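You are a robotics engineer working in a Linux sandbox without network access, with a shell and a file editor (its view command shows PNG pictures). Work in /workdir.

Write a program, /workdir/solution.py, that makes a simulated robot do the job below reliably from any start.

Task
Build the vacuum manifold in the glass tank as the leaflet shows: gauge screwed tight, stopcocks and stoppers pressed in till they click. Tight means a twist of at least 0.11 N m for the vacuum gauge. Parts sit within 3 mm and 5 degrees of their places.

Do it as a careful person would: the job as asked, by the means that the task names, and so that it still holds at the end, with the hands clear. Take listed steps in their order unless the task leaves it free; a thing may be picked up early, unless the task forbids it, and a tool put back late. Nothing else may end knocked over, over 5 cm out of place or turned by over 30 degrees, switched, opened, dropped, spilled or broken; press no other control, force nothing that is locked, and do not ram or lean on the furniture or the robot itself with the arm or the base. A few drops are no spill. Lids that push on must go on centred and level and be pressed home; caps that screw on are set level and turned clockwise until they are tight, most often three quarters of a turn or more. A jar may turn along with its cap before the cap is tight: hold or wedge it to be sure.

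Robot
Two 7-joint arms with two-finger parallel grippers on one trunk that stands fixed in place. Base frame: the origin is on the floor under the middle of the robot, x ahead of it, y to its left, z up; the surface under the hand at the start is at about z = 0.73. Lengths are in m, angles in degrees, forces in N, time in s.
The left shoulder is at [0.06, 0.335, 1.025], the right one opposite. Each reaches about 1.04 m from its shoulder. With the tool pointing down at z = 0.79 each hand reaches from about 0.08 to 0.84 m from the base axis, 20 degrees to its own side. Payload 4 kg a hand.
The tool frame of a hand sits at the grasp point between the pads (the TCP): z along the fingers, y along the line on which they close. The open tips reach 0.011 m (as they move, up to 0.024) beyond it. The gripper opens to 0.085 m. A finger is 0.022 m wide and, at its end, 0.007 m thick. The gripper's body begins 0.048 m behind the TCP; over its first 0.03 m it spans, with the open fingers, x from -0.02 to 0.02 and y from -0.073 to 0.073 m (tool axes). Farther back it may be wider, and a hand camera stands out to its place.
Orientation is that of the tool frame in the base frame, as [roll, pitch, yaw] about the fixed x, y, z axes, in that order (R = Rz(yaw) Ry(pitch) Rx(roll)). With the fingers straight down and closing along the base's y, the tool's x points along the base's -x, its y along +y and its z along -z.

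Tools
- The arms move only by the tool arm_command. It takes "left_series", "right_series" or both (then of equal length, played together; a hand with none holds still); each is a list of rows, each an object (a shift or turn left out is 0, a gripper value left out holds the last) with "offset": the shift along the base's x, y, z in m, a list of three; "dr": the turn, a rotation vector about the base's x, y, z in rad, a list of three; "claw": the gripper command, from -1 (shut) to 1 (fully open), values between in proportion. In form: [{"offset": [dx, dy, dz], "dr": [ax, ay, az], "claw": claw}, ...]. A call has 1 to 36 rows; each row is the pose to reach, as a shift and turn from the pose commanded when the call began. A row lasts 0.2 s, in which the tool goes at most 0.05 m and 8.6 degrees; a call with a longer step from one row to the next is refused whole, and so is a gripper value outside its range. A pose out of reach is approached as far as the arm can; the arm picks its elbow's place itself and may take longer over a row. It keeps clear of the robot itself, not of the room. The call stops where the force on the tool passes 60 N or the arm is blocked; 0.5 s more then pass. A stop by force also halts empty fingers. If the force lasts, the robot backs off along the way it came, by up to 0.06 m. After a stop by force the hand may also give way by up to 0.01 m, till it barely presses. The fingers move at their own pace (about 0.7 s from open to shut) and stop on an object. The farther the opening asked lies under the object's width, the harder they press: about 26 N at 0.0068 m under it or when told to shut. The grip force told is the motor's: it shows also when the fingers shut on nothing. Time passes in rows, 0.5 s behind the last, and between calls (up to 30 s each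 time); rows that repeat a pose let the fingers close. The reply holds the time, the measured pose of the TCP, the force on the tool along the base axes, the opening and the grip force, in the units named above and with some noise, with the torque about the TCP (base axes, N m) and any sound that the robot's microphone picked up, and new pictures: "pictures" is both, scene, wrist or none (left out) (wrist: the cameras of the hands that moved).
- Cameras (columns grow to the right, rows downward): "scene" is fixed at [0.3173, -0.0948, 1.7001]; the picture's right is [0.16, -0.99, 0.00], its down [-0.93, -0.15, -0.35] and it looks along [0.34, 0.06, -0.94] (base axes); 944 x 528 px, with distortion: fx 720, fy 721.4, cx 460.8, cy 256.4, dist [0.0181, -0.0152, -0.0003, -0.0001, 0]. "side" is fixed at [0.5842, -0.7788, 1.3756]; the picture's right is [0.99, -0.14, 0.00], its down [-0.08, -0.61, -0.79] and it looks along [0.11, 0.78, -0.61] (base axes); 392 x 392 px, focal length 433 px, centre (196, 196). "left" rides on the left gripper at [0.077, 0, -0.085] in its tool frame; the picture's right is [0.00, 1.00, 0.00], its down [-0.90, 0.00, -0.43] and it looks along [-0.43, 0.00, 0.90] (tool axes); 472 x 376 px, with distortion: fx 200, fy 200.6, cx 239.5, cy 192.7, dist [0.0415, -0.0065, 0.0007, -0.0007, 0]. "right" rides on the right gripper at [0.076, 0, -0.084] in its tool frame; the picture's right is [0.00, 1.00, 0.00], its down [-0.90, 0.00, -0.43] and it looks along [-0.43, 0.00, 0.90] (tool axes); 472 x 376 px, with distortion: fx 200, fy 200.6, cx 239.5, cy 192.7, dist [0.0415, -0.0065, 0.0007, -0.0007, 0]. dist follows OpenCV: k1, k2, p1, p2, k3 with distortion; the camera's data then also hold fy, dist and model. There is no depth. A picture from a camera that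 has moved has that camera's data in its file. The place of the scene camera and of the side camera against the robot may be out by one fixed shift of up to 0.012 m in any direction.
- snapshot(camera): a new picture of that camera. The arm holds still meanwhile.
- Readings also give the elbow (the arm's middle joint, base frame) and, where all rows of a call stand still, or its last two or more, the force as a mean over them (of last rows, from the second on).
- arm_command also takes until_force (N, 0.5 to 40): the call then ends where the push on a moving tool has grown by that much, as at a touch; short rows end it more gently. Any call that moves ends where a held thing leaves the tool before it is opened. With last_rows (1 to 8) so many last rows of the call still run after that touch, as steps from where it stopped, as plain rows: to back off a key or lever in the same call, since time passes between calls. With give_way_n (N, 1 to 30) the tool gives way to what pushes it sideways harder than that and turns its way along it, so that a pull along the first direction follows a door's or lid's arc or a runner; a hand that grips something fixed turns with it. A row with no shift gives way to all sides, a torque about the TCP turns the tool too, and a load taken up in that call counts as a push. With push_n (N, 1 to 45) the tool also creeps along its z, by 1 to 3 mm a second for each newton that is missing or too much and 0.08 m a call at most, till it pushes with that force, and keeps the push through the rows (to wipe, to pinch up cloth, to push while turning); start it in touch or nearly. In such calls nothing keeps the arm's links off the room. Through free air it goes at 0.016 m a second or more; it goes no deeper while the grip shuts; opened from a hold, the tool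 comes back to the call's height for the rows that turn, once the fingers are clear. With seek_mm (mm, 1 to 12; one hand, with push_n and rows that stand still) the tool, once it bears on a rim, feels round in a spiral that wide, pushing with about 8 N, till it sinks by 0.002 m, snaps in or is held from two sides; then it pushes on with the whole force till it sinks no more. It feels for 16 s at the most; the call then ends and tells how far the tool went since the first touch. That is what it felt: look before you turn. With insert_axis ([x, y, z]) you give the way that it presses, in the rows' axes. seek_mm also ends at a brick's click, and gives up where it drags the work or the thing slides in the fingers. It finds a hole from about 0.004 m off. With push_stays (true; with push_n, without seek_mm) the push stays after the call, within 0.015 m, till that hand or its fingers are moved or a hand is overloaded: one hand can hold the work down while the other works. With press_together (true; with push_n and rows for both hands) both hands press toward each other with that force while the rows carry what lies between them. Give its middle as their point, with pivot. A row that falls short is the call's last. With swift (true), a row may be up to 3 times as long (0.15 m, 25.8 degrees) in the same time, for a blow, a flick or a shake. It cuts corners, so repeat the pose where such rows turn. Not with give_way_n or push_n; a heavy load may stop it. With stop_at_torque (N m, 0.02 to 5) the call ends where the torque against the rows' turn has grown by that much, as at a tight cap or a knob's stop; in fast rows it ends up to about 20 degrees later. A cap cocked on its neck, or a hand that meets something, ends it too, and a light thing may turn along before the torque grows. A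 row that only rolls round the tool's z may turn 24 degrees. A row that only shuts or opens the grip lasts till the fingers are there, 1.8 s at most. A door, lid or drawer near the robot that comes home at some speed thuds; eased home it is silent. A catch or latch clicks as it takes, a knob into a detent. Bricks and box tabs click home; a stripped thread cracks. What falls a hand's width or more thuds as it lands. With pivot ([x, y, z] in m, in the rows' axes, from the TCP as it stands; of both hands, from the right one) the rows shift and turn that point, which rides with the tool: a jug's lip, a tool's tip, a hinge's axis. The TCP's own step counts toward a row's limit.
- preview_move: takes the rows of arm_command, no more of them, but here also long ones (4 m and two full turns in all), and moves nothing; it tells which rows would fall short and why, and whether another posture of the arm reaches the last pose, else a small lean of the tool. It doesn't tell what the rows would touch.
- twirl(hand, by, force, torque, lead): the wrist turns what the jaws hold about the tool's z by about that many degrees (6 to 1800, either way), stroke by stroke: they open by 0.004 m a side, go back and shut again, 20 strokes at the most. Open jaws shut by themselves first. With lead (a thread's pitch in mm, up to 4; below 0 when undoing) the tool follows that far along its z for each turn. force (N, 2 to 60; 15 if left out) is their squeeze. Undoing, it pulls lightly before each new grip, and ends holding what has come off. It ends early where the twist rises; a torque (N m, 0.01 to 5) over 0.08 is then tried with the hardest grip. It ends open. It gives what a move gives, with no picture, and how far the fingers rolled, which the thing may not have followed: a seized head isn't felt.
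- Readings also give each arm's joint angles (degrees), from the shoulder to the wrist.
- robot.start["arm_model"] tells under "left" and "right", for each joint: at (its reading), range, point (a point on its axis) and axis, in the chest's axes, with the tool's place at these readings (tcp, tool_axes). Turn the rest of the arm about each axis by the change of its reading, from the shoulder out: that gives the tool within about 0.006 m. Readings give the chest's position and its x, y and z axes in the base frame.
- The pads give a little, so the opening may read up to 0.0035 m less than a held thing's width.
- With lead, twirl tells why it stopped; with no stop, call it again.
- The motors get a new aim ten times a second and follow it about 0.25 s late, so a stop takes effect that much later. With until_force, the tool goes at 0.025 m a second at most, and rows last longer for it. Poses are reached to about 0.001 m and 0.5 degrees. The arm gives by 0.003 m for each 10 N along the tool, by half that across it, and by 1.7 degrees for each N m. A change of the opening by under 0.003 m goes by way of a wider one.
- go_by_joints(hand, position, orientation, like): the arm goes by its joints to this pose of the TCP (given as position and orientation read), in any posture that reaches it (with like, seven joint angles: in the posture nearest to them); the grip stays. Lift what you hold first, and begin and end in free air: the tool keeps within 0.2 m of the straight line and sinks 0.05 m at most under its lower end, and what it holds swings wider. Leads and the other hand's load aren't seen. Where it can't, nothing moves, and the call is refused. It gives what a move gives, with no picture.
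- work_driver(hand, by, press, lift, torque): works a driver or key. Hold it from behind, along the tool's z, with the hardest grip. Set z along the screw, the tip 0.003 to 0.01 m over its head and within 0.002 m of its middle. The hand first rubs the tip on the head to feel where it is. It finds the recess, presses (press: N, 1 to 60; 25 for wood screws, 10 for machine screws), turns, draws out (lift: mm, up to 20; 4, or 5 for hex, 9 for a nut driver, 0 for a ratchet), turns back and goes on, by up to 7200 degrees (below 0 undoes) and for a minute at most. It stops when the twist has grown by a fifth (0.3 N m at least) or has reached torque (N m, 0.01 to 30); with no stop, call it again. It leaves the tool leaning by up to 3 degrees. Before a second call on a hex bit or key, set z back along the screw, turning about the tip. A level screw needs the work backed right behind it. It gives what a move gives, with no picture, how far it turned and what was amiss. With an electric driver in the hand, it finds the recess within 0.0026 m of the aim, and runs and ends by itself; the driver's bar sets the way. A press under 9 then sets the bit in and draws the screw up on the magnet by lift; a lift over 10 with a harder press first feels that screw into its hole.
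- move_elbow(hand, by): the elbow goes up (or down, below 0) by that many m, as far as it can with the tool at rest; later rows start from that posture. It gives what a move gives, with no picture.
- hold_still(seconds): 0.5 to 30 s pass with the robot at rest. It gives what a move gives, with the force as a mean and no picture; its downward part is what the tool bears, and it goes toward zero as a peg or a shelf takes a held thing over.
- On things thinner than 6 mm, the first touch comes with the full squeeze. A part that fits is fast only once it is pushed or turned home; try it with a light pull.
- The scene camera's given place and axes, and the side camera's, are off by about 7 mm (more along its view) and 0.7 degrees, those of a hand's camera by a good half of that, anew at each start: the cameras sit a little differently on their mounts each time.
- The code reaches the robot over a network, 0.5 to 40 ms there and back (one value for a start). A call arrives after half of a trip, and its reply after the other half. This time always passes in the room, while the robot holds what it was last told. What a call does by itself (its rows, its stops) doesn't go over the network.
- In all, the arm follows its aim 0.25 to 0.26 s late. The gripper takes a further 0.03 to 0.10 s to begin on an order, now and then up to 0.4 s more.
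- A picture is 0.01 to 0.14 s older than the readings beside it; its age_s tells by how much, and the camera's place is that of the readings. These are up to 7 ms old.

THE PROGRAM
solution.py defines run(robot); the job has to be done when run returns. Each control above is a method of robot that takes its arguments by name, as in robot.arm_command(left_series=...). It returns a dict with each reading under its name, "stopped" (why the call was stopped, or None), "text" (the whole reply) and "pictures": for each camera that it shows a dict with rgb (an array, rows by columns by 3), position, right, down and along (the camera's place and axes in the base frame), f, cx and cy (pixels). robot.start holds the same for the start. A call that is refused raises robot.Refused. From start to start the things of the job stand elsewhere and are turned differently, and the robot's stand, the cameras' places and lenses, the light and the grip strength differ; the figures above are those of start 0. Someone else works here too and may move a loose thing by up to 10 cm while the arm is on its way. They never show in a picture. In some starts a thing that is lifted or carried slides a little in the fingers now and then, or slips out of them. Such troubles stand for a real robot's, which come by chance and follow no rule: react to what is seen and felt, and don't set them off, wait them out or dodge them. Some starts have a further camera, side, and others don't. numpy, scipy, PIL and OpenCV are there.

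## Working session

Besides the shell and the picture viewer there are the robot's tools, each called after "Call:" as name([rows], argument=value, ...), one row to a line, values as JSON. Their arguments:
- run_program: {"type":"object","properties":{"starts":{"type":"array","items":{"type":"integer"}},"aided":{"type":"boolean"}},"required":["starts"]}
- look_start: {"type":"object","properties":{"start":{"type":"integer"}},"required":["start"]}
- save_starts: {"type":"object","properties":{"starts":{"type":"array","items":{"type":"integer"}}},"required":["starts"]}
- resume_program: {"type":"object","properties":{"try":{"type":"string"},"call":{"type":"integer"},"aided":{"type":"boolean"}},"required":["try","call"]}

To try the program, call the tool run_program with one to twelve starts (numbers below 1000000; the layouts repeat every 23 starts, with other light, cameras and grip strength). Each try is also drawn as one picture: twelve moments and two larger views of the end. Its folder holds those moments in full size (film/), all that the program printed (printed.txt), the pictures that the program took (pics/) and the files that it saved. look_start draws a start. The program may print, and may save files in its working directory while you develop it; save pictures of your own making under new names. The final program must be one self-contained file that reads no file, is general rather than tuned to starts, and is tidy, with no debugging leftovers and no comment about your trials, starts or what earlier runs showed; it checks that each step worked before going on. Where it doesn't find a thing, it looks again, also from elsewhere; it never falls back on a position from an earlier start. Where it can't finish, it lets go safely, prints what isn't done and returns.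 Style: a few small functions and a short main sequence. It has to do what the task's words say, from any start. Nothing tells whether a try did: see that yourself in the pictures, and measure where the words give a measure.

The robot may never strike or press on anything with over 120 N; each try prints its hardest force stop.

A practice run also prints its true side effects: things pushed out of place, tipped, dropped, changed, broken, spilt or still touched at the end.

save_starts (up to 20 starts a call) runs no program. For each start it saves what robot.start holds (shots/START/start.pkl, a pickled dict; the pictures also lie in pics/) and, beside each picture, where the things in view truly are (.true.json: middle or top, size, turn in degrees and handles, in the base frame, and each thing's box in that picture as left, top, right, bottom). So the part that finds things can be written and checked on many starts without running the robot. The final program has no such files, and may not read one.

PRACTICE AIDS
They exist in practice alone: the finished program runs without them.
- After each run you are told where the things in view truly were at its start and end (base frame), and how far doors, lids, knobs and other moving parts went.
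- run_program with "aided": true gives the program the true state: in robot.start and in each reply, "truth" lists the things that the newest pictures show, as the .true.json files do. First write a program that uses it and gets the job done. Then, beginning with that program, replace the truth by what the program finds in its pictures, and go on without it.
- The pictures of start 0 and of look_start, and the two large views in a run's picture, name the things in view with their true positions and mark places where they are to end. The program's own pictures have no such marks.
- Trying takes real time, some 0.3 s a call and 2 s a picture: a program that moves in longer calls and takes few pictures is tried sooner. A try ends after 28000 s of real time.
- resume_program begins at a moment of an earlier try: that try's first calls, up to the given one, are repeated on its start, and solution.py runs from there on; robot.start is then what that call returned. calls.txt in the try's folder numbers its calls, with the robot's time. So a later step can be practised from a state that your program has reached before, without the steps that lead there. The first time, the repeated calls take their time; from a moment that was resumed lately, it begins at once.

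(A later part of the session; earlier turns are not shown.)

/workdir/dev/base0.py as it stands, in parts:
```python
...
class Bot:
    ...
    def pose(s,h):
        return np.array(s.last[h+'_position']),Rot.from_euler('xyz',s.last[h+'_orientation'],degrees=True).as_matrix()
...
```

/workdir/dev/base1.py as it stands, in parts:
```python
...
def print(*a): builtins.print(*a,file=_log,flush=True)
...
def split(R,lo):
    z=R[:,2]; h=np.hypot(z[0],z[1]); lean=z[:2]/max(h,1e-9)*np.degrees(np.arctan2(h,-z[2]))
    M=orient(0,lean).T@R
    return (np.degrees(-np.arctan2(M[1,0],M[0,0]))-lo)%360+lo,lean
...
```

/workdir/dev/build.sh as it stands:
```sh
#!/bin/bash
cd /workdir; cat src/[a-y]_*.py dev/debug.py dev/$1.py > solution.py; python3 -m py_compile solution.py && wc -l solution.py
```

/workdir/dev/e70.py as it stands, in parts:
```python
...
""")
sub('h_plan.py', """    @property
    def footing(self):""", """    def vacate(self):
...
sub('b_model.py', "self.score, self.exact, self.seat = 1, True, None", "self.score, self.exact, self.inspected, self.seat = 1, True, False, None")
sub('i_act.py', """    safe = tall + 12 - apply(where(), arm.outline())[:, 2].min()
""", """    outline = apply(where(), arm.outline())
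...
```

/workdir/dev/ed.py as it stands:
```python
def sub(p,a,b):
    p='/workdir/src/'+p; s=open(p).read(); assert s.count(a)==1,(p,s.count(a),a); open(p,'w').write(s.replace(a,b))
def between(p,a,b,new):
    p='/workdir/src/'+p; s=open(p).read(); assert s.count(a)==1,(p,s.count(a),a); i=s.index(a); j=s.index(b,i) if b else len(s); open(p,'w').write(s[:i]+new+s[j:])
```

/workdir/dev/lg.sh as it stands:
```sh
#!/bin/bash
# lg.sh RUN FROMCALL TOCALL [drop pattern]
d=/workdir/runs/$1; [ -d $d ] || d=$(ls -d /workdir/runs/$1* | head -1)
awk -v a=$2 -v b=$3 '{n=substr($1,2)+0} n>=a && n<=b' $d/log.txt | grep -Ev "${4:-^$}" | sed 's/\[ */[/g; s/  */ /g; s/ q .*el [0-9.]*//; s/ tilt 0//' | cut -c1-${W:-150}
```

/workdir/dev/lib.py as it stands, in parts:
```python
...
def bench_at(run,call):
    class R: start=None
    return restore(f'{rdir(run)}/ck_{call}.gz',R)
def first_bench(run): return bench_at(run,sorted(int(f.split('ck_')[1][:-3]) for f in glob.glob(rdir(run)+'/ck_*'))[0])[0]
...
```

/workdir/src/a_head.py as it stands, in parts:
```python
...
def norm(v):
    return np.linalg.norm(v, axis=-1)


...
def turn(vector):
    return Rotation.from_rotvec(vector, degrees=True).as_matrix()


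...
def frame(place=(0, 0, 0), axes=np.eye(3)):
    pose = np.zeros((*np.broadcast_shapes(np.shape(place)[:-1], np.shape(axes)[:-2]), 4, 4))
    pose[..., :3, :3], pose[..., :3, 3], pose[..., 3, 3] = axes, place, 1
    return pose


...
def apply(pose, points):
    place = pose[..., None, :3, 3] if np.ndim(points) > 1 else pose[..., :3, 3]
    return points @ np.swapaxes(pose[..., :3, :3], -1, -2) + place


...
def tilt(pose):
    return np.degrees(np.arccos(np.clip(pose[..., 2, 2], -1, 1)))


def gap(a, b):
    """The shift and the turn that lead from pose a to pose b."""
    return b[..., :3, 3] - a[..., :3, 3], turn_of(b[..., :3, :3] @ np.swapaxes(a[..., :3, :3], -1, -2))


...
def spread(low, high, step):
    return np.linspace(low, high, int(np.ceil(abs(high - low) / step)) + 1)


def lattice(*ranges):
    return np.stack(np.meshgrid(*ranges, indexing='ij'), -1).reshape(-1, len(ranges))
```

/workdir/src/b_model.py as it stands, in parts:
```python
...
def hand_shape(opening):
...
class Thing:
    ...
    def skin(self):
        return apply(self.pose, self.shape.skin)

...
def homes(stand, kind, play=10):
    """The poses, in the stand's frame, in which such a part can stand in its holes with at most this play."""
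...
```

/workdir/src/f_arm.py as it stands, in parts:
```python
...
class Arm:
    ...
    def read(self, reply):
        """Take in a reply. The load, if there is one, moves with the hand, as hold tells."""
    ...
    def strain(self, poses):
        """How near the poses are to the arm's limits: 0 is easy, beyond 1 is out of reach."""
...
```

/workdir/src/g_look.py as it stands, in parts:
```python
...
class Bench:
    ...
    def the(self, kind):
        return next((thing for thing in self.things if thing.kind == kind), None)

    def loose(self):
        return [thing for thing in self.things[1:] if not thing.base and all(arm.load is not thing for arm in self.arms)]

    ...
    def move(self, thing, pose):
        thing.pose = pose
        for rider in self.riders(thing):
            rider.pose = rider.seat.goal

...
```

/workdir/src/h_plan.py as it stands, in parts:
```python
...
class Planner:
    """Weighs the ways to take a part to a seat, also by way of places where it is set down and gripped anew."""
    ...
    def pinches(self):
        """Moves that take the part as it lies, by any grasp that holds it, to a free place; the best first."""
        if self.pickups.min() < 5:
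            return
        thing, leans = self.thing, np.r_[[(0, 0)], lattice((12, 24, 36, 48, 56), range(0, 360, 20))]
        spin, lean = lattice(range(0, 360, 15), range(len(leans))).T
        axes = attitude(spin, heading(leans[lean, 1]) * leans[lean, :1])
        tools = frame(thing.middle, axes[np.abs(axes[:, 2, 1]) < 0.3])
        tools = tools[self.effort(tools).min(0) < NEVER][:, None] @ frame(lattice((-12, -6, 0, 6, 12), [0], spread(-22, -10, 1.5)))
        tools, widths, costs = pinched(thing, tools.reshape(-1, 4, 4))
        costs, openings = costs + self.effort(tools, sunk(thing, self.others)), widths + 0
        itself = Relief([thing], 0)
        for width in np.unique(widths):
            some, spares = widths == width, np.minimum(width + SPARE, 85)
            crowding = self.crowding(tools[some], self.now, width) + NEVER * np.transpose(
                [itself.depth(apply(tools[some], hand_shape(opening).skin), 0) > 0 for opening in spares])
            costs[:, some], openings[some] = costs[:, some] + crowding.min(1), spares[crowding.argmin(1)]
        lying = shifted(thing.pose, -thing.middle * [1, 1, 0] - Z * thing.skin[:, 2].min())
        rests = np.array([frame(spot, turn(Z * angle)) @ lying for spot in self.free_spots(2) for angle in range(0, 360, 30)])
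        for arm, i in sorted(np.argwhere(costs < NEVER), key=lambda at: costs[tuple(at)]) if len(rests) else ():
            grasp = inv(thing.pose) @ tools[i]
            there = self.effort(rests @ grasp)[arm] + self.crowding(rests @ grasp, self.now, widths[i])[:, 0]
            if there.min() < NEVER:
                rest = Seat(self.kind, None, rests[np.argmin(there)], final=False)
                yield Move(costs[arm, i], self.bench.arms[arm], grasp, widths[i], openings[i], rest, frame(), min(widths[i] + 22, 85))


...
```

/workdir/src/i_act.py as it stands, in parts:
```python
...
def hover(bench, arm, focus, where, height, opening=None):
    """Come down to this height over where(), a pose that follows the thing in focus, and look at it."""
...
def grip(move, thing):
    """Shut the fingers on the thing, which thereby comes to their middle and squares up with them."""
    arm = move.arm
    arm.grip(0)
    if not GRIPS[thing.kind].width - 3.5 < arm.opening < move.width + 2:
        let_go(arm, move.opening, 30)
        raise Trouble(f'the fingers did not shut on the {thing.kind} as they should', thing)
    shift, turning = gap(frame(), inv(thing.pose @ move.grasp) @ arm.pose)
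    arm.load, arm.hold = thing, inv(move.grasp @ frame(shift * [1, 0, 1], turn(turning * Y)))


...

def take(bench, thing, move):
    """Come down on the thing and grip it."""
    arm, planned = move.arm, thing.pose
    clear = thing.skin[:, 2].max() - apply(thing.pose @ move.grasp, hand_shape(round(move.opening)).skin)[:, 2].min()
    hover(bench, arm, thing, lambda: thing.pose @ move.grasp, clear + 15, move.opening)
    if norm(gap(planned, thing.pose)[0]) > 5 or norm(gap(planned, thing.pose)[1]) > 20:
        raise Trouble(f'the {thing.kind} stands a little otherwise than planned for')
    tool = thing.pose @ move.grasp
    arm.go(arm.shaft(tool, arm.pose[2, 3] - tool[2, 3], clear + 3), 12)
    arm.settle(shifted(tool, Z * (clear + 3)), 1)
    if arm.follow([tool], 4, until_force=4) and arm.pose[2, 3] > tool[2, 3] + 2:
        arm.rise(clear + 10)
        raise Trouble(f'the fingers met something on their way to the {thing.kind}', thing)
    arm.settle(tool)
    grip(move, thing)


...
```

```bash
cd /workdir/dev; cat > e72.py <<'EOF'
from ed import *
sub('h_plan.py', "lattice((12, 24, 36, 48, 56), range(0, 360, 20))]", "lattice((12, 19, 26, 36, 47, 56), range(0, 360, 20))]")
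sub('h_plan.py', "np.abs(axes[:, 2, 1]) < 0.3]", "np.abs(axes[:, 2, 1]) < 0.35]")
EOF
python3 e72.py; cat > t67.py <<'EOF'
exec(open('/workdir/dev/lib.py').read())
run='038_start20'
for ck in (91,887):
    b,seats=bench_at(run,ck); b.blocked=[]
    t=min(b.loose(),key=lambda t:norm(t.middle-[796,-34,739])); P=Planner(b,t); t0=time.time()
    print([(m.arm.hand,round(m.cost,1),int(m.width),int(m.opening),round(180-tilt(t.pose@m.grasp)),round((t.pose@m.grasp)[2,1],2),round(float(m.arm.strain(t.pose@m.grasp)),2)) for m in itertools.islice(P.pinches(),6)],time.time()-t0)
EOF
python3 t67.py; bash lg.sh 038_start20 187 330 | cut -c1-190 | grep -v "snap\|l arm 1 \|r arm 1 " | head -90
```

```text
[] 2.546537160873413
[] 2.092550754547119
[187 347] seen * tube 0.42 was 0.63 [-3. 1.2 0. ] 0.0 T[5.4 -0.9 0. ]
[187 347] TROUBLE the tube stands a little otherwise than planned for
[187 347] CHECKPOINT 187
[188 347] MOVE tube [501.6 131.9 771. ] 0 right 3.9 lean 0 open 38 38 to seat
[189 349] r arm 2 p [501.3 131.7 861.8] w 38.0 F [0.3, 0.3, 0.1] Mz -0.02
[190 349] seen * tube 0.52 was 0.63 [1.2 -0.3 0. ] 0.0 T[4.2 -0.6 0. ]
[191 351] r arm 4 p [501.3 131.6 833.8] w 38.0 F [1.0, 0.0, 0.4] Mz 0.0
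[192 352] r arm 2 p [503.5 131.8 835.1] w 38.0 F [1.1, -0.5, -0.6] Mz 0.0
[193 353] r arm 5 until_force=4 p [504. 132.6 823.1] w 38.0 F [0.1, 0.7, 0.3] Mz 0.0
[194 354] r arm 2 p [502.3 131.2 822.5] w 38.0 F [1.0, 0.9, 0.2] Mz -0.03
[195 355] r arm 2 p [502.4 132. 822.6] w 38.0 F [0.2, -0.2, -0.5] Mz -0.01
[197 358] r arm 5 p [502.9 130.5 865.3] w 15.1 F [-0.3, 0.7, -0.1] Mz 0.0
[198 362] r arm 18 p [681.2 -42.7 929.1] w 15.1 F [-0.1, -0.4, -0.5] Mz 0.0
[199 362] hold tube 0.23 slid 0.31 6.5 change [-0.5 -0. -0. ] [-0. -0.4 0. ] was T[-2.9 -2.3 0.5] tilt 1 is T[-2.7 -2.1 0.5] tilt 1
[199 362] seen * rack 0.56 was 0.73 [0.9 0.2 0. ] 0.0 T[-0.4 -0.2 0.2] dyaw 0.3
[199 362] seen gauge 0.3 was 0.63 [-0.9 -2.8 0. ] 0.0 T[0.7 3.1 0. ]
[200 364] r arm 3 until_force=7 p [683.9 -42.3 906.7] w 15.1 F [-0.4, 0.2, -0.8] Mz -0.02
[201 364] hold tube 0.18 slid 0.32 3.3 change [-0.7 -0. -0. ] [-0. -0.6 -0. ] was T[-2.5 -2.4 0.9] tilt 1 is T[-2.3 -2.1 0.9] tilt 1
[201 364] seen * rack 0.55 was 0.73 [-0. -0.5 0. ] -0.2 T[-0.3 0.3 0.2] dyaw 0.5
[201 364] seen gauge 0.27 was 0.63 [1.5 -2.4 0. ] 0.0 T[-1.7 2.7 0. ]
[202 366] r arm 3 until_force=7 p [685.6 -41.6 882.7] w 15.1 F [-0.1, -0.2, 0.2] Mz 0.01
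[202 366] aim tube [684.4 -42.8 746. ] 0
[203 367] r arm 2 until_force=7 p [684.8 -42.6 880.3] w 15.1 F [-1.2, -0.2, 0.3] Mz 0.02
[204 369] r arm 9 until_force=2.5 p [684.2 -42.4 876.4] w 15.1 F [-0.4, 0.3, 0.4] Mz 0.0 stopped in row 8 (right hand): the force on the tool changed
[204 369] dab 0 [-0.6 -0.3 -0.7] [0.1 0.1 -0. ]
[205 370] r arm 2 p [684.9 -43. 880.2] w 15.1 F [-0.1, 1.8, 0.2] Mz 0.03
[206 371] r arm 2 p [684.9 -41.7 880.3] w 15.1 F [0.2, 0.0, -0.4] Mz -0.06
[207 372] r arm 2 p [685.1 -42.9 880.2] w 15.1 F [1.0, 0.3, -0.4] Mz -0.01
[208 373] r arm 2 p [684. -43. 879.6] w 15.1 F [-0.2, 0.4, -0.5] Mz -0.02
[209 375] r arm 8 until_force=2.5 p [683.9 -41.8 876.7] w 15.1 F [-0.7, -0.7, 1.4] Mz 0.02 stopped in row 7 (right hand): the force on the tool change
[209 375] dab 1 [-1.1 -0.1 -0.4] [0. -0. 0.5]
[210 376] r arm 2 p [685. -44. 880.] w 15.1 F [-0.6, 0.5, -0.4] Mz -0.02
[211 376] r arm 2 p [684.9 -42.5 879.7] w 15.1 F [-0.5, -0.4, 0.3] Mz -0.02
[212 378] r arm 8 until_force=2.5 p [684.7 -42.5 876.6] w 15.1 F [0.6, -0.2, 0.5] Mz 0.02 stopped in row 7 (right hand): the force on the tool changed
[212 378] dab 2 [-0. -0. -0.5] [0. -0. -0.]
[213 379] r arm 2 p [685.9 -42.5 881.4] w 15.1 F [0.0, -0.1, 0.4] Mz -0.02
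[214 380] r arm 2 p [685.8 -42.8 879.5] w 15.1 F [0.0, 0.1, 0.0] Mz 0.02
[215 382] r arm 8 until_force=2.5 p [685.5 -41.3 876.3] w 14.7 F [-0.1, 0.1, 1.0] Mz -0.03 stopped in row 6 (right hand): the force on the tool change
[215 382] dab 3 [-0.3 1.4 -0.8] [0. -0. -0.]
[216 383] r arm 2 p [685.5 -42.7 879.7] w 14.7 F [0.5, 0.1, 0.5] Mz -0.01
[217 385] r arm 8 until_force=2.5 p [685.6 -44.1 876.6] w 14.7 F [0.0, 0.3, 1.0] Mz 0.0 stopped in row 7 (right hand): the force on the tool changed
[217 385] dab 4 [1.8 -0.5 -0.5] [0. -0. -0.]
[218 386] r arm 2 p [685.1 -42.1 880.1] w 14.7 F [-0.1, 0.4, -0.7] Mz 0.02
[219 387] r arm 2 p [686. -43.6 879.6] w 14.7 F [0.0, 0.0, 0.7] Mz 0.0
[220 388] r arm 2 p [685. -42.8 880.5] w 14.7 F [0.4, 0.2, -0.5] Mz 0.01
[221 390] r arm 9 until_force=2.5 p [685.3 -42.7 876.4] w 14.7 F [0.5, -0.1, 0.6] Mz 0.0 stopped in row 8 (right hand): the force on the tool changed
[221 390] dab 5 [0.5 0.2 -0.7] [0. -0. -0.1]
[222 391] r arm 2 p [684. -43.6 880.8] w 14.7 F [0.5, 0.2, -0.4] Mz -0.01
[223 392] r arm 9 until_force=2.5 p [685. -43. 876.5] w 14.7 F [0.2, 0.1, 0.4] Mz -0.01 stopped in row 7 (right hand): the force on the tool changed
[223 392] dab 6 [0.4 -0.3 -0.6] [0. 0.1 -0.1]
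[224 393] r arm 2 p [683.9 -43.2 879.9] w 14.7 F [0.2, -0.7, -0.6] Mz 0.03
[225 396] r arm 8 until_force=2.5 p [682.8 -42.9 876.6] w 14.7 F [1.2, -0.3, 0.1] Mz -0.02 stopped in row 8 (right hand): the force on the tool change
[225 396] dab 7 [-1.1 -1.5 -0.5] [0.1 -0.1 -0.1]
[226 396] r arm 2 p [683.9 -43.2 879.7] w 14.7 F [0.8, -0.1, -1.3] Mz -0.07
[227 398] r arm 8 until_force=2.5 p [683.7 -44.1 876.3] w 14.7 F [-0.8, 0.2, 0.4] Mz 0.01 stopped in row 7 (right hand): the force on the tool changed
[227 398] dab 8 [0.4 -1.7 -0.8] [0.1 -0.1 -0.1]
[228 399] r arm 2 p [686.2 -42.3 880.2] w 14.7 F [0.7, 0.2, -0.1] Mz 0.02
[229 402] r arm 9 until_force=2.5 p [686.7 -42.2 876.5] w 14.7 F [-0.3, -0.4, 1.1] Mz 0.01 stopped in row 9 (right hand): the force on the tool change
[229 402] dab 9 [1.3 1.7 -0.6] [-0. -0.1 -0.1]
[230 402] r arm 2 p [684.6 -41.5 880.2] w 14.7 F [0.4, 0.8, 0.7] Mz 0.01
[231 404] r arm 9 until_force=2.5 p [684.9 -41.1 876.3] w 14.7 F [-0.1, -0.1, 0.4] Mz 0.0 stopped in row 7 (right hand): the force on the tool changed
[231 404] dab 10 [-0.7 1.2 -0.8] [-0. -0.1 -0.1]
[232 405] r arm 2 p [686.5 -43. 880.3] w 14.7 F [0.3, 0.2, -0.4] Mz -0.01
[233 406] r arm 2 p [685.9 -43.2 879.5] w 14.7 F [0.2, -0.6, 0.3] Mz -0.01
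[234 408] r arm 8 until_force=2.5 p [685.5 -42.7 876.5] w 14.7 F [0.2, 0.4, 0.6] Mz -0.02 stopped in row 7 (right hand): the force on the tool changed
[234 408] dab 11 [0.8 0.5 -0.6] [-0. -0.1 -0.1]
[234 408] left 30.4 off [0.8 -0.2] 0
[235 410] r arm 7 p [685.7 -42.7 897.9] w 14.7 F [0.3, 0.3, 0.0] Mz 0.03
[235 410] TROUBLE the tube did not go in
[236 411] r arm 3 p [681.5 -43.5 925.7] w 14.7 F [0.1, -0.3, -0.6] Mz -0.04
[237 411] hold tube 0.21 slid 0.4 5.5 change [-1.1 -0. -0. ] [-0. -0.9 -0. ] was T[-3.3 -3.2 0.9] tilt 1 is T[-2.9 -2.8 0.9] tilt 1
[237 411] seen * rack 0.6 was 0.73 [0.5 0.3 0. ] 0.1 T[-0.8 -0. 0.2] dyaw 0.3
[237 411] seen gauge 0.36 was 0.63 [0.4 -2.5 0. ] 0.0 T[-0.7 2.8 0. ]
[238 413] r arm 3 until_force=7 p [685.5 -42.1 907. ] w 14.7 F [0.8, 0.1, 0.0] Mz 0.0
[239 413] hold tube 0.17 slid 0.35 2.0 change [-0.4 0. -0. ] [0. -0.3 -0. ] was T[-2.8 -3.5 0.6] tilt 1 is T[-2.7 -3.3 0.6] tilt 1
[239 413] seen * rack 0.55 was 0.73 [-0.6 -0.1 0. ] -0.2 T[-0.3 0.1 0.2] dyaw 0.5
[239 413] seen gauge 0.37 was 0.63 [-7.2 7.8 0. ] 0.0 T[7. -7.5 0. ]
[240 415] r arm 3 until_force=7 p [684.4 -42.4 885.9] w 14.7 F [0.6, 0.6, 0.2] Mz 0.0
[240 415] aim tube [684.3 -42.7 746. ] 0
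[241 416] r arm 2 until_force=7 p [684.5 -41.3 878.6] w 14.7 F [-0.5, 0.3, 0.1] Mz -0.02
[242 417] r arm 2 p [684.8 -43.6 880.5] w 14.7 F [-0.5, 0.6, 0.0] Mz 0.0
[243 418] r arm 2 p [684.8 -41.9 880. ] w 14.7 F [-0.2, -0.1, 0.5] Mz 0.0
[244 420] r arm 8 until_force=2.5 p [684.8 -42.5 876.5] w 14.7 F [-0.3, 0.4, 0.1] Mz 0.01 stopped in row 7 (right hand): the force on the tool changed
[244 420] dab 0 [0.4 0.1 -0.6] [-0. -0.1 -0.1]
[245 421] r arm 2 p [683.6 -43.1 880.4] w 14.7 F [0.7, -1.3, 0.2] Mz -0.01
[246 422] r arm 2 p [685.4 -41.8 879.5] w 14.7 F [-1.0, -0.3, 0.2] Mz -0.02
[247 423] r arm 2 p [683.7 -42.5 880.9] w 14.7 F [-0.7, 0.4, 0.0] Mz 0.0
[248 424] r arm 2 p [684.4 -41.6 879.5] w 14.7 F [0.8, -0.9, 0.3] Mz -0.01
[249 426] r arm 8 until_force=2.5 p [685.5 -41.6 876.5] w 14.7 F [-0.1, -0.1, 0.6] Mz 0.0 stopped in row 8 (right hand): the force on the tool changed
[249 426] dab 1 [-0.4 0.7 -0.6] [0. 0.4 -0.1]
```

```bash
cd /workdir/dev; cat > e73.py <<'EOF'
from ed import *
sub('h_plan.py', "spread(-22, -10, 1.5)", "spread(-26, -11, 1.5)")
sub('i_act.py', """    arm, planned = move.arm, thing.pose
    clear = thing.skin[:, 2].max() - apply(thing.pose @ move.grasp, hand_shape(round(move.opening)).skin)[:, 2].min()
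    hover(bench, arm, thing, lambda: thing.pose @ move.grasp, clear + 15, move.opening)
""", """    arm, planned = move.arm, thing.pose
    focus, offset = landmark(bench, thing)
    clear = thing.skin[:, 2].max() - apply(thing.pose @ move.grasp, hand_shape(round(move.opening)).skin)[:, 2].min()
    hover(bench, arm, focus, lambda: focus.pose @ offset @ move.grasp, clear + 15, move.opening)
    thing.pose = focus.pose @ offset
""")
sub('i_act.py', """def take(bench, thing, move):""", """def landmark(bench, thing):
    \"\"\"What best shows where a thing is, and the thing's pose on that: for a glass tube it is its stand.\"\"\"
    stand = bench.the('tube stand')
    for home in homes(stand, 'tube') if stand and thing.kind == 'tube' else ():
        if norm(apply(stand.pose @ home, thing.shape.middle) - thing.middle) < 7:
            return stand, frame(home[:3, 3], stand.pose[:3, :3].T)
    return thing, frame()


def take(bench, thing, move):""")
sub('i_act.py', """    arm.load, arm.hold = thing, inv(move.grasp @ frame(shift * [1, 0, 1], turn(turning * Y)))
""", """    arm.load, arm.hold = thing, inv(move.grasp @ frame(shift * [1, 0, 1], turn(turning * Y)))
""")
EOF
python3 e73.py; python3 t67.py; cat > t71.py <<'EOF'
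exec(open('/workdir/dev/lib.py').read())
for r in sorted(glob.glob('/workdir/runs/03[5-8]_start*')):
    try: b=first_bench(r.split('/')[-1])
    except Exception as e: print(r,e); continue
    out=[]
    for t in b.things:
        if t.kind=='tube':
            f,o=landmark(b,t); d,a=gap(t.pose,f.pose@o); out.append((f.kind[-5:],d.round(1).tolist(),round(float(norm(a)),1)))
    print(r[-11:],round(b.the('tube stand').score,2),out)
EOF
python3 t71.py
```

```text
[('right', np.float64(8.9), 17, 39, 19, np.float64(-0.32), 0.69), ('right', np.float64(8.9), 17, 39, 19, np.float64(0.32), 0.69), ('right', np.float64(9.6), 19, 41, 19, np.float64(0.27), 0.68), ('right', np.float64(9.6), 18, 40, 26, np.float64(-0.11), 0.62), ('right', np.float64(10.1), 18, 40, 26, np.float64(-0.11), 0.61), ('right', np.float64(11.2), 19, 41, 19, np.float64(-0.32), 0.69)] 2.8093180656433105
[] 2.2413923740386963
/035_start0 0.71 [('stand', [0.2, 0.3, 0.0], 89.8), ('stand', [0.1, 0.2, 0.0], 89.8), ('stand', [0.2, 0.3, 0.0], 89.8), ('stand', [-0.2, -0.4, 0.0], 89.8)]
035_start14 0.72 [('stand', [0.3, 0.3, 0.0], 88.6), ('stand', [0.3, 0.2, 0.0], 88.6), ('stand', [0.3, 0.3, 0.0], 88.6), ('stand', [0.3, 0.2, 0.0], 88.6)]
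035_start18 0.46 [('stand', [0.4, -0.6, 0.0], 109.1), ('stand', [-0.2, -1.0, 0.0], 109.1), ('stand', [-0.1, -0.8, 0.0], 109.1), ('stand', [0.2, -0.8, 0.0], 109.1)]
/035_start4 0.69 [('stand', [0.2, 0.2, 0.0], 81.1), ('stand', [0.2, 0.3, 0.0], 81.1), ('stand', [0.3, 0.4, 0.0], 81.1), ('stand', [0.1, 0.3, 0.0], 81.1)]
/035_start5 0.64 [('stand', [0.2, 0.2, 0.0], 89.5), ('stand', [0.3, 0.2, 0.0], 89.5), ('stand', [0.3, 0.3, 0.0], 89.5), ('stand', [0.2, 0.1, 0.0], 89.5)]
/035_start7 0.61 [('stand', [0.2, 0.2, 0.0], 90.9), ('stand', [0.2, 0.2, 0.0], 90.9), ('stand', [0.1, 0.1, 0.0], 90.9), ('stand', [0.3, 0.4, 0.0], 90.9)]
/workdir/runs/036_start0 list index out of range
/workdir/runs/037_start5 list index out of range
038_start17 0.67 [('stand', [0.3, 0.4, 0.0], 90.0), ('stand', [0.2, 0.3, 0.0], 90.0), ('stand', [0.2, 0.3, 0.0], 90.0), ('stand', [0.2, 0.5, 0.0], 90.0)]
038_start19 0.65 [('stand', [0.2, 0.3, 0.0], 90.0), ('stand', [0.2, 0.2, 0.0], 90.0), ('stand', [0.2, 0.2, 0.0], 90.0), ('stand', [0.3, 0.3, 0.0], 90.0)]
038_start20 0.68 [('stand', [-0.1, 0.4, 0.0], 135.0), ('stand', [-0.1, 0.1, 0.0], 135.0), ('stand', [-0.1, 0.5, 0.0], 135.0), ('stand', [-0.0, 0.3, 0.0], 135.0)]
038_start21 0.61 [('stand', [0.6, -0.5, 0.0], 90.1), ('stand', [0.8, -1.3, 0.0], 90.1), ('stand', [0.0, -0.8, 0.0], 90.1), ('stand', [-0.1, 0.1, 0.0], 90.2)]
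038_start22 0.7 [('stand', [0.0, 0.2, 0.0], 135.1), ('stand', [-0.0, 0.1, 0.0], 135.1), ('stand', [0.1, 0.3, 0.0], 135.1), ('stand', [-0.1, 0.2, 0.0], 135.1)]
/038_start3 0.76 [('stand', [-0.1, 0.2, 0.0], 134.0), ('stand', [-0.0, 0.1, 0.0], 134.0), ('stand', [-0.1, 0.2, 0.0], 134.0), ('stand', [-0.1, 0.2, 0.0], 134.0)]
```

```bash
cd /workdir/dev; cat > e74.py <<'EOF'
from ed import *
sub('i_act.py', "return stand, frame(home[:3, 3], stand.pose[:3, :3].T)", "return stand, frame(home[:3, 3], stand.pose[:3, :3].T @ thing.pose[:3, :3])")
EOF
python3 e74.py; python3 t71.py | tail -3; cd ..; bash dev/build.sh m2; python3 -m pyflakes solution.py 2>&1 | head; cat dev/m2.py; cat dev/sum.sh
```

```text
038_start21 0.61 [('stand', [0.6, -0.5, 0.0], 0.0), ('stand', [0.8, -1.3, 0.0], 0.0), ('stand', [0.0, -0.8, 0.0], 0.0), ('stand', [-0.1, 0.1, 0.0], 0.0)]
038_start22 0.7 [('stand', [0.0, 0.2, 0.0], 0.0), ('stand', [-0.0, 0.1, 0.0], 0.0), ('stand', [0.1, 0.3, 0.0], 0.0), ('stand', [-0.1, 0.2, 0.0], 0.0)]
/038_start3 0.76 [('stand', [-0.1, 0.2, 0.0], 0.0), ('stand', [-0.0, 0.1, 0.0], 0.0), ('stand', [-0.1, 0.2, 0.0], 0.0), ('stand', [-0.1, 0.2, 0.0], 0.0)]
2064 solution.py
python3.13: No module named pyflakes
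RESUME = None
_fill, _run = fill, run
def fill(bench, seat, seats):
    if not seat.thing: checkpoint(bench, seats)
    _fill(bench, seat, seats)
def patch(b, seats):
    for a in b.arms: a.__dict__.setdefault('clicks', 0)
    for t in b.things: t.__dict__.setdefault('exact', True)
    for s in seats: s.__dict__.setdefault('done', bool(s.thing))
def run(robot):
    spy = Spy(robot)
    try:
        if RESUME:
            b, seats = restore(RESUME, spy); patch(b, seats)
            if 'before' in globals(): before(b, seats)
            persist(b, assemble, seats, tries=2)
            for a in b.arms: b.park(a)
        else: _run(spy)
    except Exception: log(traceback.format_exc()); print('EXC', traceback.format_exc()[-200:])
    log('END'); print('real', round(time.time() - _t0)); save()
#!/bin/bash
# sum.sh RUN [pattern]
d=/workdir/runs/$1; [ -d $d ] || d=$(ls -d /workdir/runs/$1* | head -1)
grep -E "${2:-TROUBLE|placed|left [-0-9]|Trace|MOVE|twist|heard: [^s]|Trouble|found|END}" $d/log.txt | sed 's/\[ */[/g; s/  */ /g; s/ q .*el [0-9.]*//; s/ tilt 0//' | cut -c1-${W:-130}
```

Call:
run_program(starts=[19,20,4,5,8,14], aided=true)

```text
start 19: the program ran to its end; ended at 2491 s after 1598 calls; force stops 0; side effects: none; picture: runs/039_start19/film.png
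truly, at the start (base frame, m): manifold tank middle [0.655, 0.027, 0.778], turned -90.0 degrees; collecting rack middle [0.508, 0.235, 0.77], turned -176.0 degrees; tank gasket middle [0.546, 0.034, 0.735], turned -86.0 degrees; manifold cover middle [0.516, -0.194, 0.739], turned -89.0 degrees; collecting tube middle [0.652, 0.306, 0.771], turned -90.0 degrees; orange cartridge middle [0.828, 0.281, 0.765], turned 22.0 degrees; collecting tube middle [0.652, 0.27, 0.771], turned -90.0 degrees; green cartridge middle [0.776, 0.33, 0.765], turned 91.0 degrees; collecting tube middle [0.652, 0.234, 0.771], turned -90.0 degrees; purple cartridge middle [0.741, 0.132, 0.739], turned -167.0 degrees; collecting tube middle [0.652, 0.198, 0.771], turned -90.0 degrees; yellow cartridge middle [0.751, 0.076, 0.765], turned -98.0 degrees; vacuum gauge middle [0.557, -0.01, 0.75], turned -102.0 degrees; stopcock middle [0.731, -0.018, 0.746], turned -80.0 degrees; cartridge stopper middle [0.583, -0.162, 0.739], turned 20.0 degrees; stopcock middle [0.71, 0.118, 0.74], turned -76.0 degrees
truly, at the end (base frame, m): manifold tank middle [0.655, 0.027, 0.778], turned -90.0 degrees; collecting rack middle [0.656, 0.025, 0.782], turned 90.0 degrees; tank gasket middle [0.655, 0.027, 0.825], turned 90.0 degrees; manifold cover middle [0.655, 0.027, 0.835], turned 90.0 degrees; collecting tube middle [0.656, -0.015, 0.783], turned 16.0 degrees; orange cartridge middle [0.828, 0.281, 0.765], turned 22.0 degrees; collecting tube middle [0.657, 0.065, 0.783], turned 0.0 degrees; green cartridge middle [0.776, 0.33, 0.765], turned 91.0 degrees; collecting tube middle [0.656, -0.048, 0.783], turned 89.0 degrees; purple cartridge middle [0.73, 0.125, 0.739], turned 148.0 degrees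; collecting tube middle [0.656, 0.098, 0.783], turned -90.0 degrees; yellow cartridge middle [0.751, 0.076, 0.765], turned -98.0 degrees; vacuum gauge middle [0.655, 0.027, 0.856], turned -102.0 degrees; stopcock middle [0.652, -0.013, 0.852], turned -90.0 degrees; cartridge stopper middle [0.583, -0.162, 0.739], turned 20.0 degrees; stopcock middle [0.713, 0.127, 0.738], turned -23.0 degrees
Not finished: no stopcock was found. Not done: stopcock, orange, green, purple, yellow, stopper, stopper, stopper, stopper
real 2144

start 20: the program ran to its end; ended at 1307 s after 816 calls; force stops 0; side effects: none; picture: runs/039_start20/film.png
truly, at the start (base frame, m): manifold tank middle [0.656, -0.013, 0.778], turned -45.0 degrees; collecting rack middle [0.398, 0.034, 0.77], turned 152.0 degrees; tank gasket middle [0.552, -0.123, 0.735], turned -41.0 degrees; manifold cover middle [0.726, -0.31, 0.739], turned 151.0 degrees; collecting tube middle [0.457, 0.182, 0.771], turned -45.0 degrees; orange cartridge middle [0.443, 0.216, 0.765], turned 61.0 degrees; collecting tube middle [0.482, 0.157, 0.771], turned -45.0 degrees; green cartridge middle [0.672, 0.114, 0.765], turned 83.0 degrees; collecting tube middle [0.508, 0.132, 0.771], turned -45.0 degrees; purple cartridge middle [0.431, 0.118, 0.765], turned 52.0 degrees; collecting tube middle [0.533, 0.106, 0.771], turned -45.0 degrees; yellow cartridge middle [0.593, 0.27, 0.765], turned -98.0 degrees; vacuum gauge middle [0.625, -0.115, 0.75], turned -159.0 degrees; stopcock middle [0.951, -0.085, 0.746], turned 28.0 degrees; cartridge stopper middle [0.479, 0.073, 0.739], turned 133.0 degrees; stopcock middle [0.71, 0.086, 0.746], turned -147.0 degrees
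truly, at the end (base frame, m): manifold tank middle [0.656, -0.013, 0.778], turned -45.0 degrees; collecting rack middle [0.656, -0.013, 0.782], turned 135.0 degrees; tank gasket middle [0.656, -0.012, 0.825], turned 135.0 degrees; manifold cover middle [0.656, -0.012, 0.835], turned -45.0 degrees; collecting tube middle [0.628, 0.015, 0.783], turned -134.0 degrees; orange cartridge middle [0.604, 0.04, 0.893], turned 167.0 degrees; collecting tube middle [0.684, -0.041, 0.783], turned -167.0 degrees; green cartridge middle [0.628, 0.017, 0.893], turned -172.0 degrees; collecting tube middle [0.708, -0.065, 0.783], turned 135.0 degrees; purple cartridge middle [0.684, -0.041, 0.893], turned -38.0 degrees; collecting tube middle [0.604, 0.038, 0.783], turned -45.0 degrees; yellow cartridge middle [0.707, -0.064, 0.893], turned -113.0 degrees; vacuum gauge middle [0.656, -0.012, 0.856], turned 156.0 degrees; stopcock middle [0.705, -0.066, 0.852], turned -44.0 degrees; cartridge stopper middle [0.628, 0.017, 0.931], turned -152.0 degrees; stopcock middle [0.626, 0.015, 0.852], turned -48.0 degrees
real 1437

start 4: the program ran to its end; ended at 1114 s after 697 calls; force stops 0; side effects: none; picture: runs/039_start4/film.png
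truly, at the start (base frame, m): manifold tank middle [0.703, 0.084, 0.778], turned -91.0 degrees; collecting rack middle [0.559, 0.297, 0.77], turned -78.0 degrees; tank gasket middle [0.558, 0.093, 0.735], turned -94.0 degrees; manifold cover middle [0.57, -0.145, 0.739], turned -90.0 degrees; collecting tube middle [0.729, 0.353, 0.771], turned -99.0 degrees; orange cartridge middle [0.927, 0.336, 0.765], turned 146.0 degrees; collecting tube middle [0.723, 0.317, 0.771], turned -99.0 degrees; green cartridge middle [0.472, 0.308, 0.765], turned 40.0 degrees; collecting tube middle [0.718, 0.282, 0.771], turned -99.0 degrees; purple cartridge middle [0.628, 0.324, 0.765], turned -61.0 degrees; collecting tube middle [0.712, 0.246, 0.771], turned -99.0 degrees; yellow cartridge middle [0.623, 0.119, 0.765], turned -99.0 degrees; vacuum gauge middle [0.64, -0.141, 0.746], turned -80.0 degrees; stopcock middle [0.794, -0.004, 0.746], turned -46.0 degrees; cartridge stopper middle [0.617, 0.039, 0.739], turned 43.0 degrees; stopcock middle [0.513, -0.22, 0.746], turned 28.0 degrees
truly, at the end (base frame, m): manifold tank middle [0.703, 0.084, 0.778], turned -91.0 degrees; collecting rack middle [0.704, 0.085, 0.782], turned -90.0 degrees; tank gasket middle [0.702, 0.084, 0.825], turned 89.0 degrees; manifold cover middle [0.702, 0.084, 0.835], turned -91.0 degrees; collecting tube middle [0.704, 0.046, 0.783], turned -162.0 degrees; orange cartridge middle [0.703, 0.157, 0.893], turned 55.0 degrees; collecting tube middle [0.705, 0.125, 0.783], turned 179.0 degrees; green cartridge middle [0.703, 0.124, 0.893], turned 115.0 degrees; collecting tube middle [0.704, 0.012, 0.783], turned 115.0 degrees; purple cartridge middle [0.702, 0.044, 0.893], turned -121.0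 degrees; collecting tube middle [0.704, 0.158, 0.783], turned 89.0 degrees; yellow cartridge middle [0.701, 0.011, 0.893], turned 170.0 degrees; vacuum gauge middle [0.702, 0.084, 0.856], turned -4.0 degrees; stopcock middle [0.698, 0.011, 0.852], turned -92.0 degrees; cartridge stopper middle [0.703, 0.124, 0.931], turned -47.0 degrees; stopcock middle [0.7, 0.124, 0.852], turned -90.0 degrees
real 1157

start 5: the program ran to its end; ended at 702 s after 414 calls; force stops 0; side effects: vm cock3 is still touched; picture: runs/039_start5/film.png
truly, at the start (base frame, m): manifold tank middle [0.705, 0.027, 0.778], turned -90.0 degrees; collecting rack middle [0.563, 0.248, 0.77], turned 75.0 degrees; tank gasket middle [0.554, 0.025, 0.735], turned -94.0 degrees; manifold cover middle [0.584, -0.183, 0.739], turned -90.0 degrees; collecting tube middle [0.723, 0.284, 0.771], turned -91.0 degrees; orange cartridge middle [0.644, 0.293, 0.765], turned 46.0 degrees; collecting tube middle [0.723, 0.248, 0.771], turned -91.0 degrees; green cartridge middle [0.809, 0.113, 0.765], turned 28.0 degrees; collecting tube middle [0.722, 0.212, 0.771], turned -91.0 degrees; purple cartridge middle [0.8, -0.062, 0.765], turned -9.0 degrees; collecting tube middle [0.722, 0.176, 0.771], turned -91.0 degrees; yellow cartridge middle [0.796, 0.362, 0.738], turned -5.0 degrees; vacuum gauge middle [0.605, -0.016, 0.75], turned 41.0 degrees; stopcock middle [0.69, -0.177, 0.753], turned -179.0 degrees; cartridge stopper middle [0.797, 0.047, 0.739], turned 137.0 degrees; stopcock middle [0.867, -0.245, 0.746], turned 57.0 degrees
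truly, at the end (base frame, m): manifold tank middle [0.705, 0.027, 0.778], turned -90.0 degrees; collecting rack middle [0.706, 0.028, 0.782], turned -90.0 degrees; tank gasket middle [0.705, 0.027, 0.825], turned -90.0 degrees; manifold cover middle [0.704, 0.027, 0.835], turned -90.0 degrees; collecting tube middle [0.707, 0.101, 0.783], turned 89.0 degrees; orange cartridge middle [0.644, 0.293, 0.765], turned 46.0 degrees; collecting tube middle [0.706, -0.046, 0.783], turned 124.0 degrees; green cartridge middle [0.809, 0.113, 0.765], turned 28.0 degrees; collecting tube middle [0.706, 0.067, 0.783], turned -26.0 degrees; purple cartridge middle [0.8, -0.062, 0.765], turned -9.0 degrees; collecting tube middle [0.706, -0.012, 0.783], turned -69.0 degrees; yellow cartridge middle [0.628, 0.19, 0.739], turned -32.0 degrees; vacuum gauge middle [0.704, 0.027, 0.856], turned -20.0 degrees; stopcock middle [0.69, -0.177, 0.753], turned -179.0 degrees; cartridge stopper middle [0.499, -0.117, 0.739], turned 12.0 degrees; stopcock middle [0.867, -0.245, 0.746], turned 57.0 degrees
solution.py:659: RuntimeWarning: invalid value encountered in divide
  self.levels[z] = np.float16(total / 255 / np.maximum(count, min(2.5, len(self.views)))[..., None])
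EXC self.votes(TABLE + top)[..., CLASSES.index(solid.colour)])
                       ~~~~~~~~~~~~~~~~~~~~~~~^^^^^^^^^^^^^^^^^^^^^^^^^^^^^^^^^^
IndexError: index 3 is out of bounds for axis 0 with size 1

real 797

start 8: the program ran to its end; ended at 986 s after 633 calls; force stops 0; side effects: none; picture: runs/039_start8/film.png
truly, at the start (base frame, m): manifold tank middle [0.646, 0.044, 0.778], turned -89.0 degrees; collecting rack middle [0.527, 0.328, 0.77], turned 3.0 degrees; tank gasket middle [0.533, 0.026, 0.735], turned -87.0 degrees; manifold cover middle [0.508, -0.268, 0.739], turned 80.0 degrees; collecting tube middle [0.661, 0.299, 0.771], turned -91.0 degrees; orange cartridge middle [0.58, 0.23, 0.765], turned 157.0 degrees; collecting tube middle [0.66, 0.263, 0.771], turned -91.0 degrees; green cartridge middle [0.585, 0.273, 0.765], turned 85.0 degrees; collecting tube middle [0.66, 0.227, 0.771], turned -91.0 degrees; purple cartridge middle [0.877, 0.322, 0.765], turned 168.0 degrees; collecting tube middle [0.66, 0.191, 0.771], turned -91.0 degrees; yellow cartridge middle [0.71, 0.358, 0.765], turned -109.0 degrees; vacuum gauge middle [0.704, -0.164, 0.75], turned -70.0 degrees; stopcock middle [0.453, 0.078, 0.746], turned 34.0 degrees; cartridge stopper middle [0.471, -0.006, 0.739], turned 68.0 degrees; stopcock middle [0.454, -0.098, 0.746], turned -57.0 degrees
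truly, at the end (base frame, m): manifold tank middle [0.646, 0.044, 0.778], turned -89.0 degrees; collecting rack middle [0.646, 0.044, 0.782], turned -89.0 degrees; tank gasket middle [0.646, 0.043, 0.825], turned -90.0 degrees; manifold cover middle [0.645, 0.044, 0.835], turned -90.0 degrees; collecting tube middle [0.645, 0.085, 0.783], turned 22.0 degrees; orange cartridge middle [0.646, 0.117, 0.893], turned -143.0 degrees; collecting tube middle [0.647, 0.004, 0.783], turned -179.0 degrees; green cartridge middle [0.646, 0.083, 0.893], turned 130.0 degrees; collecting tube middle [0.648, -0.029, 0.783], turned 92.0 degrees; purple cartridge middle [0.645, 0.003, 0.893], turned 108.0 degrees; collecting tube middle [0.644, 0.117, 0.783], turned -89.0 degrees; yellow cartridge middle [0.646, -0.03, 0.893], turned 101.0 degrees; vacuum gauge middle [0.645, 0.044, 0.856], turned -70.0 degrees; stopcock middle [0.642, 0.117, 0.852], turned -90.0 degrees; cartridge stopper middle [0.646, 0.083, 0.931], turned 99.0 degrees; stopcock middle [0.643, 0.083, 0.852], turned -89.0 degrees
real 1090

start 14: the program ran to its end; ended at 1253 s after 759 calls; force stops 0; side effects: none; picture: runs/039_start14/film.png
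truly, at the start (base frame, m): manifold tank middle [0.656, -0.022, 0.778], turned -90.0 degrees; collecting rack middle [0.488, 0.203, 0.77], turned -86.0 degrees; tank gasket middle [0.52, -0.023, 0.735], turned -90.0 degrees; manifold cover middle [0.543, -0.305, 0.739], turned -114.0 degrees; collecting tube middle [0.668, 0.239, 0.771], turned -91.0 degrees; orange cartridge middle [0.604, 0.136, 0.765], turned 143.0 degrees; collecting tube middle [0.667, 0.203, 0.771], turned -91.0 degrees; green cartridge middle [0.561, 0.127, 0.765], turned -36.0 degrees; collecting tube middle [0.666, 0.167, 0.771], turned -91.0 degrees; purple cartridge middle [0.752, 0.006, 0.765], turned 99.0 degrees; collecting tube middle [0.665, 0.131, 0.771], turned -91.0 degrees; yellow cartridge middle [0.576, 0.031, 0.765], turned -145.0 degrees; vacuum gauge middle [0.803, -0.318, 0.75], turned -107.0 degrees; stopcock middle [0.78, -0.265, 0.746], turned 28.0 degrees; cartridge stopper middle [0.46, -0.133, 0.739], turned 64.0 degrees; stopcock middle [0.765, -0.214, 0.736], turned 66.0 degrees
truly, at the end (base frame, m): manifold tank middle [0.656, -0.022, 0.778], turned -90.0 degrees; collecting rack middle [0.656, -0.023, 0.782], turned 90.0 degrees; tank gasket middle [0.655, -0.021, 0.825], turned -91.0 degrees; manifold cover middle [0.655, -0.021, 0.835], turned 89.0 degrees; collecting tube middle [0.656, -0.063, 0.783], turned -179.0 degrees; orange cartridge middle [0.656, 0.052, 0.893], turned 97.0 degrees; collecting tube middle [0.657, 0.017, 0.783], turned -180.0 degrees; green cartridge middle [0.655, 0.019, 0.893], turned -142.0 degrees; collecting tube middle [0.657, 0.05, 0.783], turned 89.0 degrees; purple cartridge middle [0.655, -0.061, 0.893], turned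 7.0 degrees; collecting tube middle [0.656, -0.096, 0.783], turned -91.0 degrees; yellow cartridge middle [0.654, -0.093, 0.893], turned 125.0 degrees; vacuum gauge middle [0.655, -0.021, 0.856], turned -63.0 degrees; stopcock middle [0.652, -0.061, 0.852], turned -90.0 degrees; cartridge stopper middle [0.656, 0.052, 0.931], turned 153.0 degrees; stopcock middle [0.651, -0.094, 0.852], turned -89.0 degrees
real 1309
```

```bash
cd /workdir/dev; ls ../runs | tail -8; W=170 bash sum.sh 039_start19 "TROUBLE|MOVE (stopc|purple)|found (stopc|purple)|heard: [^s]|END|Trace" | head -90
```

```text
038_start22
038_start3
039_start14
039_start19
039_start20
039_start4
039_start5
039_start8
[60 87] found stopcock [447.6 35.4 746.5] 0 0.84 None T?
[60 87] found stopcock [578.8 -119.5 746.5] 0 0.84 None T?
[60 87] found stopcock [733.1 -17.4 746.5] 0 0.65 None T[0.6 -0.2 -0.5] dyaw 0.4
[60 87] found purple [740.8 132.7 738.7] 87 0.56 None T[0.2 -0.7 0.3] tilt 89
[73 130] found stopcock [709.4 118.1 743.6] 88 0.76 None T[0.6 0.4 -0.9] tilt 88 dyaw 0.1
[73 130] found purple [740.6 132.8 738.6] 88 0.62 [-0.2 -0.1 0.3] T[0.4 -0.8 0.4] tilt 89
[74 130] MOVE stopcock [733.2 -17.4 746.5] 0 right 9.6 lean 8 open 36.5 36.5 to ('parts stand', array([640.4, -144.5, 736.7]), 0)
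[99 194] MOVE purple [740.6 132.8 738.6] 88 leftPINCH34 13.0 lean 86 open 45 56 to (None, array([465.3, 92.7, 737.6]), 88)
[109 210] TROUBLE the fingers did not shut on the purple as they should
[121 221] found stopcock [711.5 128.9 740.8] 76 0.65 [-1.3 16.9 -6.1] T[-0.4 -1. -1.1] tilt 67 dyaw 14.5
[131 238] found purple [729.9 125.4 739.1] 87 0.56 None T[0.1 -0.4 -0.1] tilt 89
[192 329] found purple [730.3 125.9 738.3] 88 0.57 [0.5 0.4 -0.7] T[-0.3 -0.9 0.7] tilt 89
[259 426] TROUBLE there is no way to move the purple aside
[365 579] found stopcock [340.3 -169.4 737.1] 99 0.48 None T?
[374 595] TROUBLE there is no way to move the purple aside
[374 595] TROUBLE there is no way to move the stopcock aside
[487 782] TROUBLE there is no way to move the stopcock aside
[605 968] TROUBLE there is no way to move the stopcock aside
[969 1569] MOVE stopcock [447.4 35.4 746.5] 0 left 1.1 lean 0 open 36.5 36.5 to seat
[994 1607] MOVE stopcock [578.8 -119.5 746.5] 0 left 5.6 lean 0 open 36.5 36.5 to seat
[1018 1646] MOVE stopcock [640. -144. 753.2] 0 right 9.1 lean 8 open 36.5 36.5 to seat
[1044 1682] r arm 3 p [654.7 -13.2 885.8] w 14.8 F [-0.1, 1.1, 1.0] Mz 0.01 heard: pop
[1048 1685] TROUBLE no stopcock was found
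[1157 1843] TROUBLE no stopcock was found
[1269 2006] TROUBLE no stopcock was found
[1377 2157] TROUBLE no stopcock was found
[1487 2314] TROUBLE no stopcock was found
[1597 2482] TROUBLE no stopcock was found
[1598 2491] END
```

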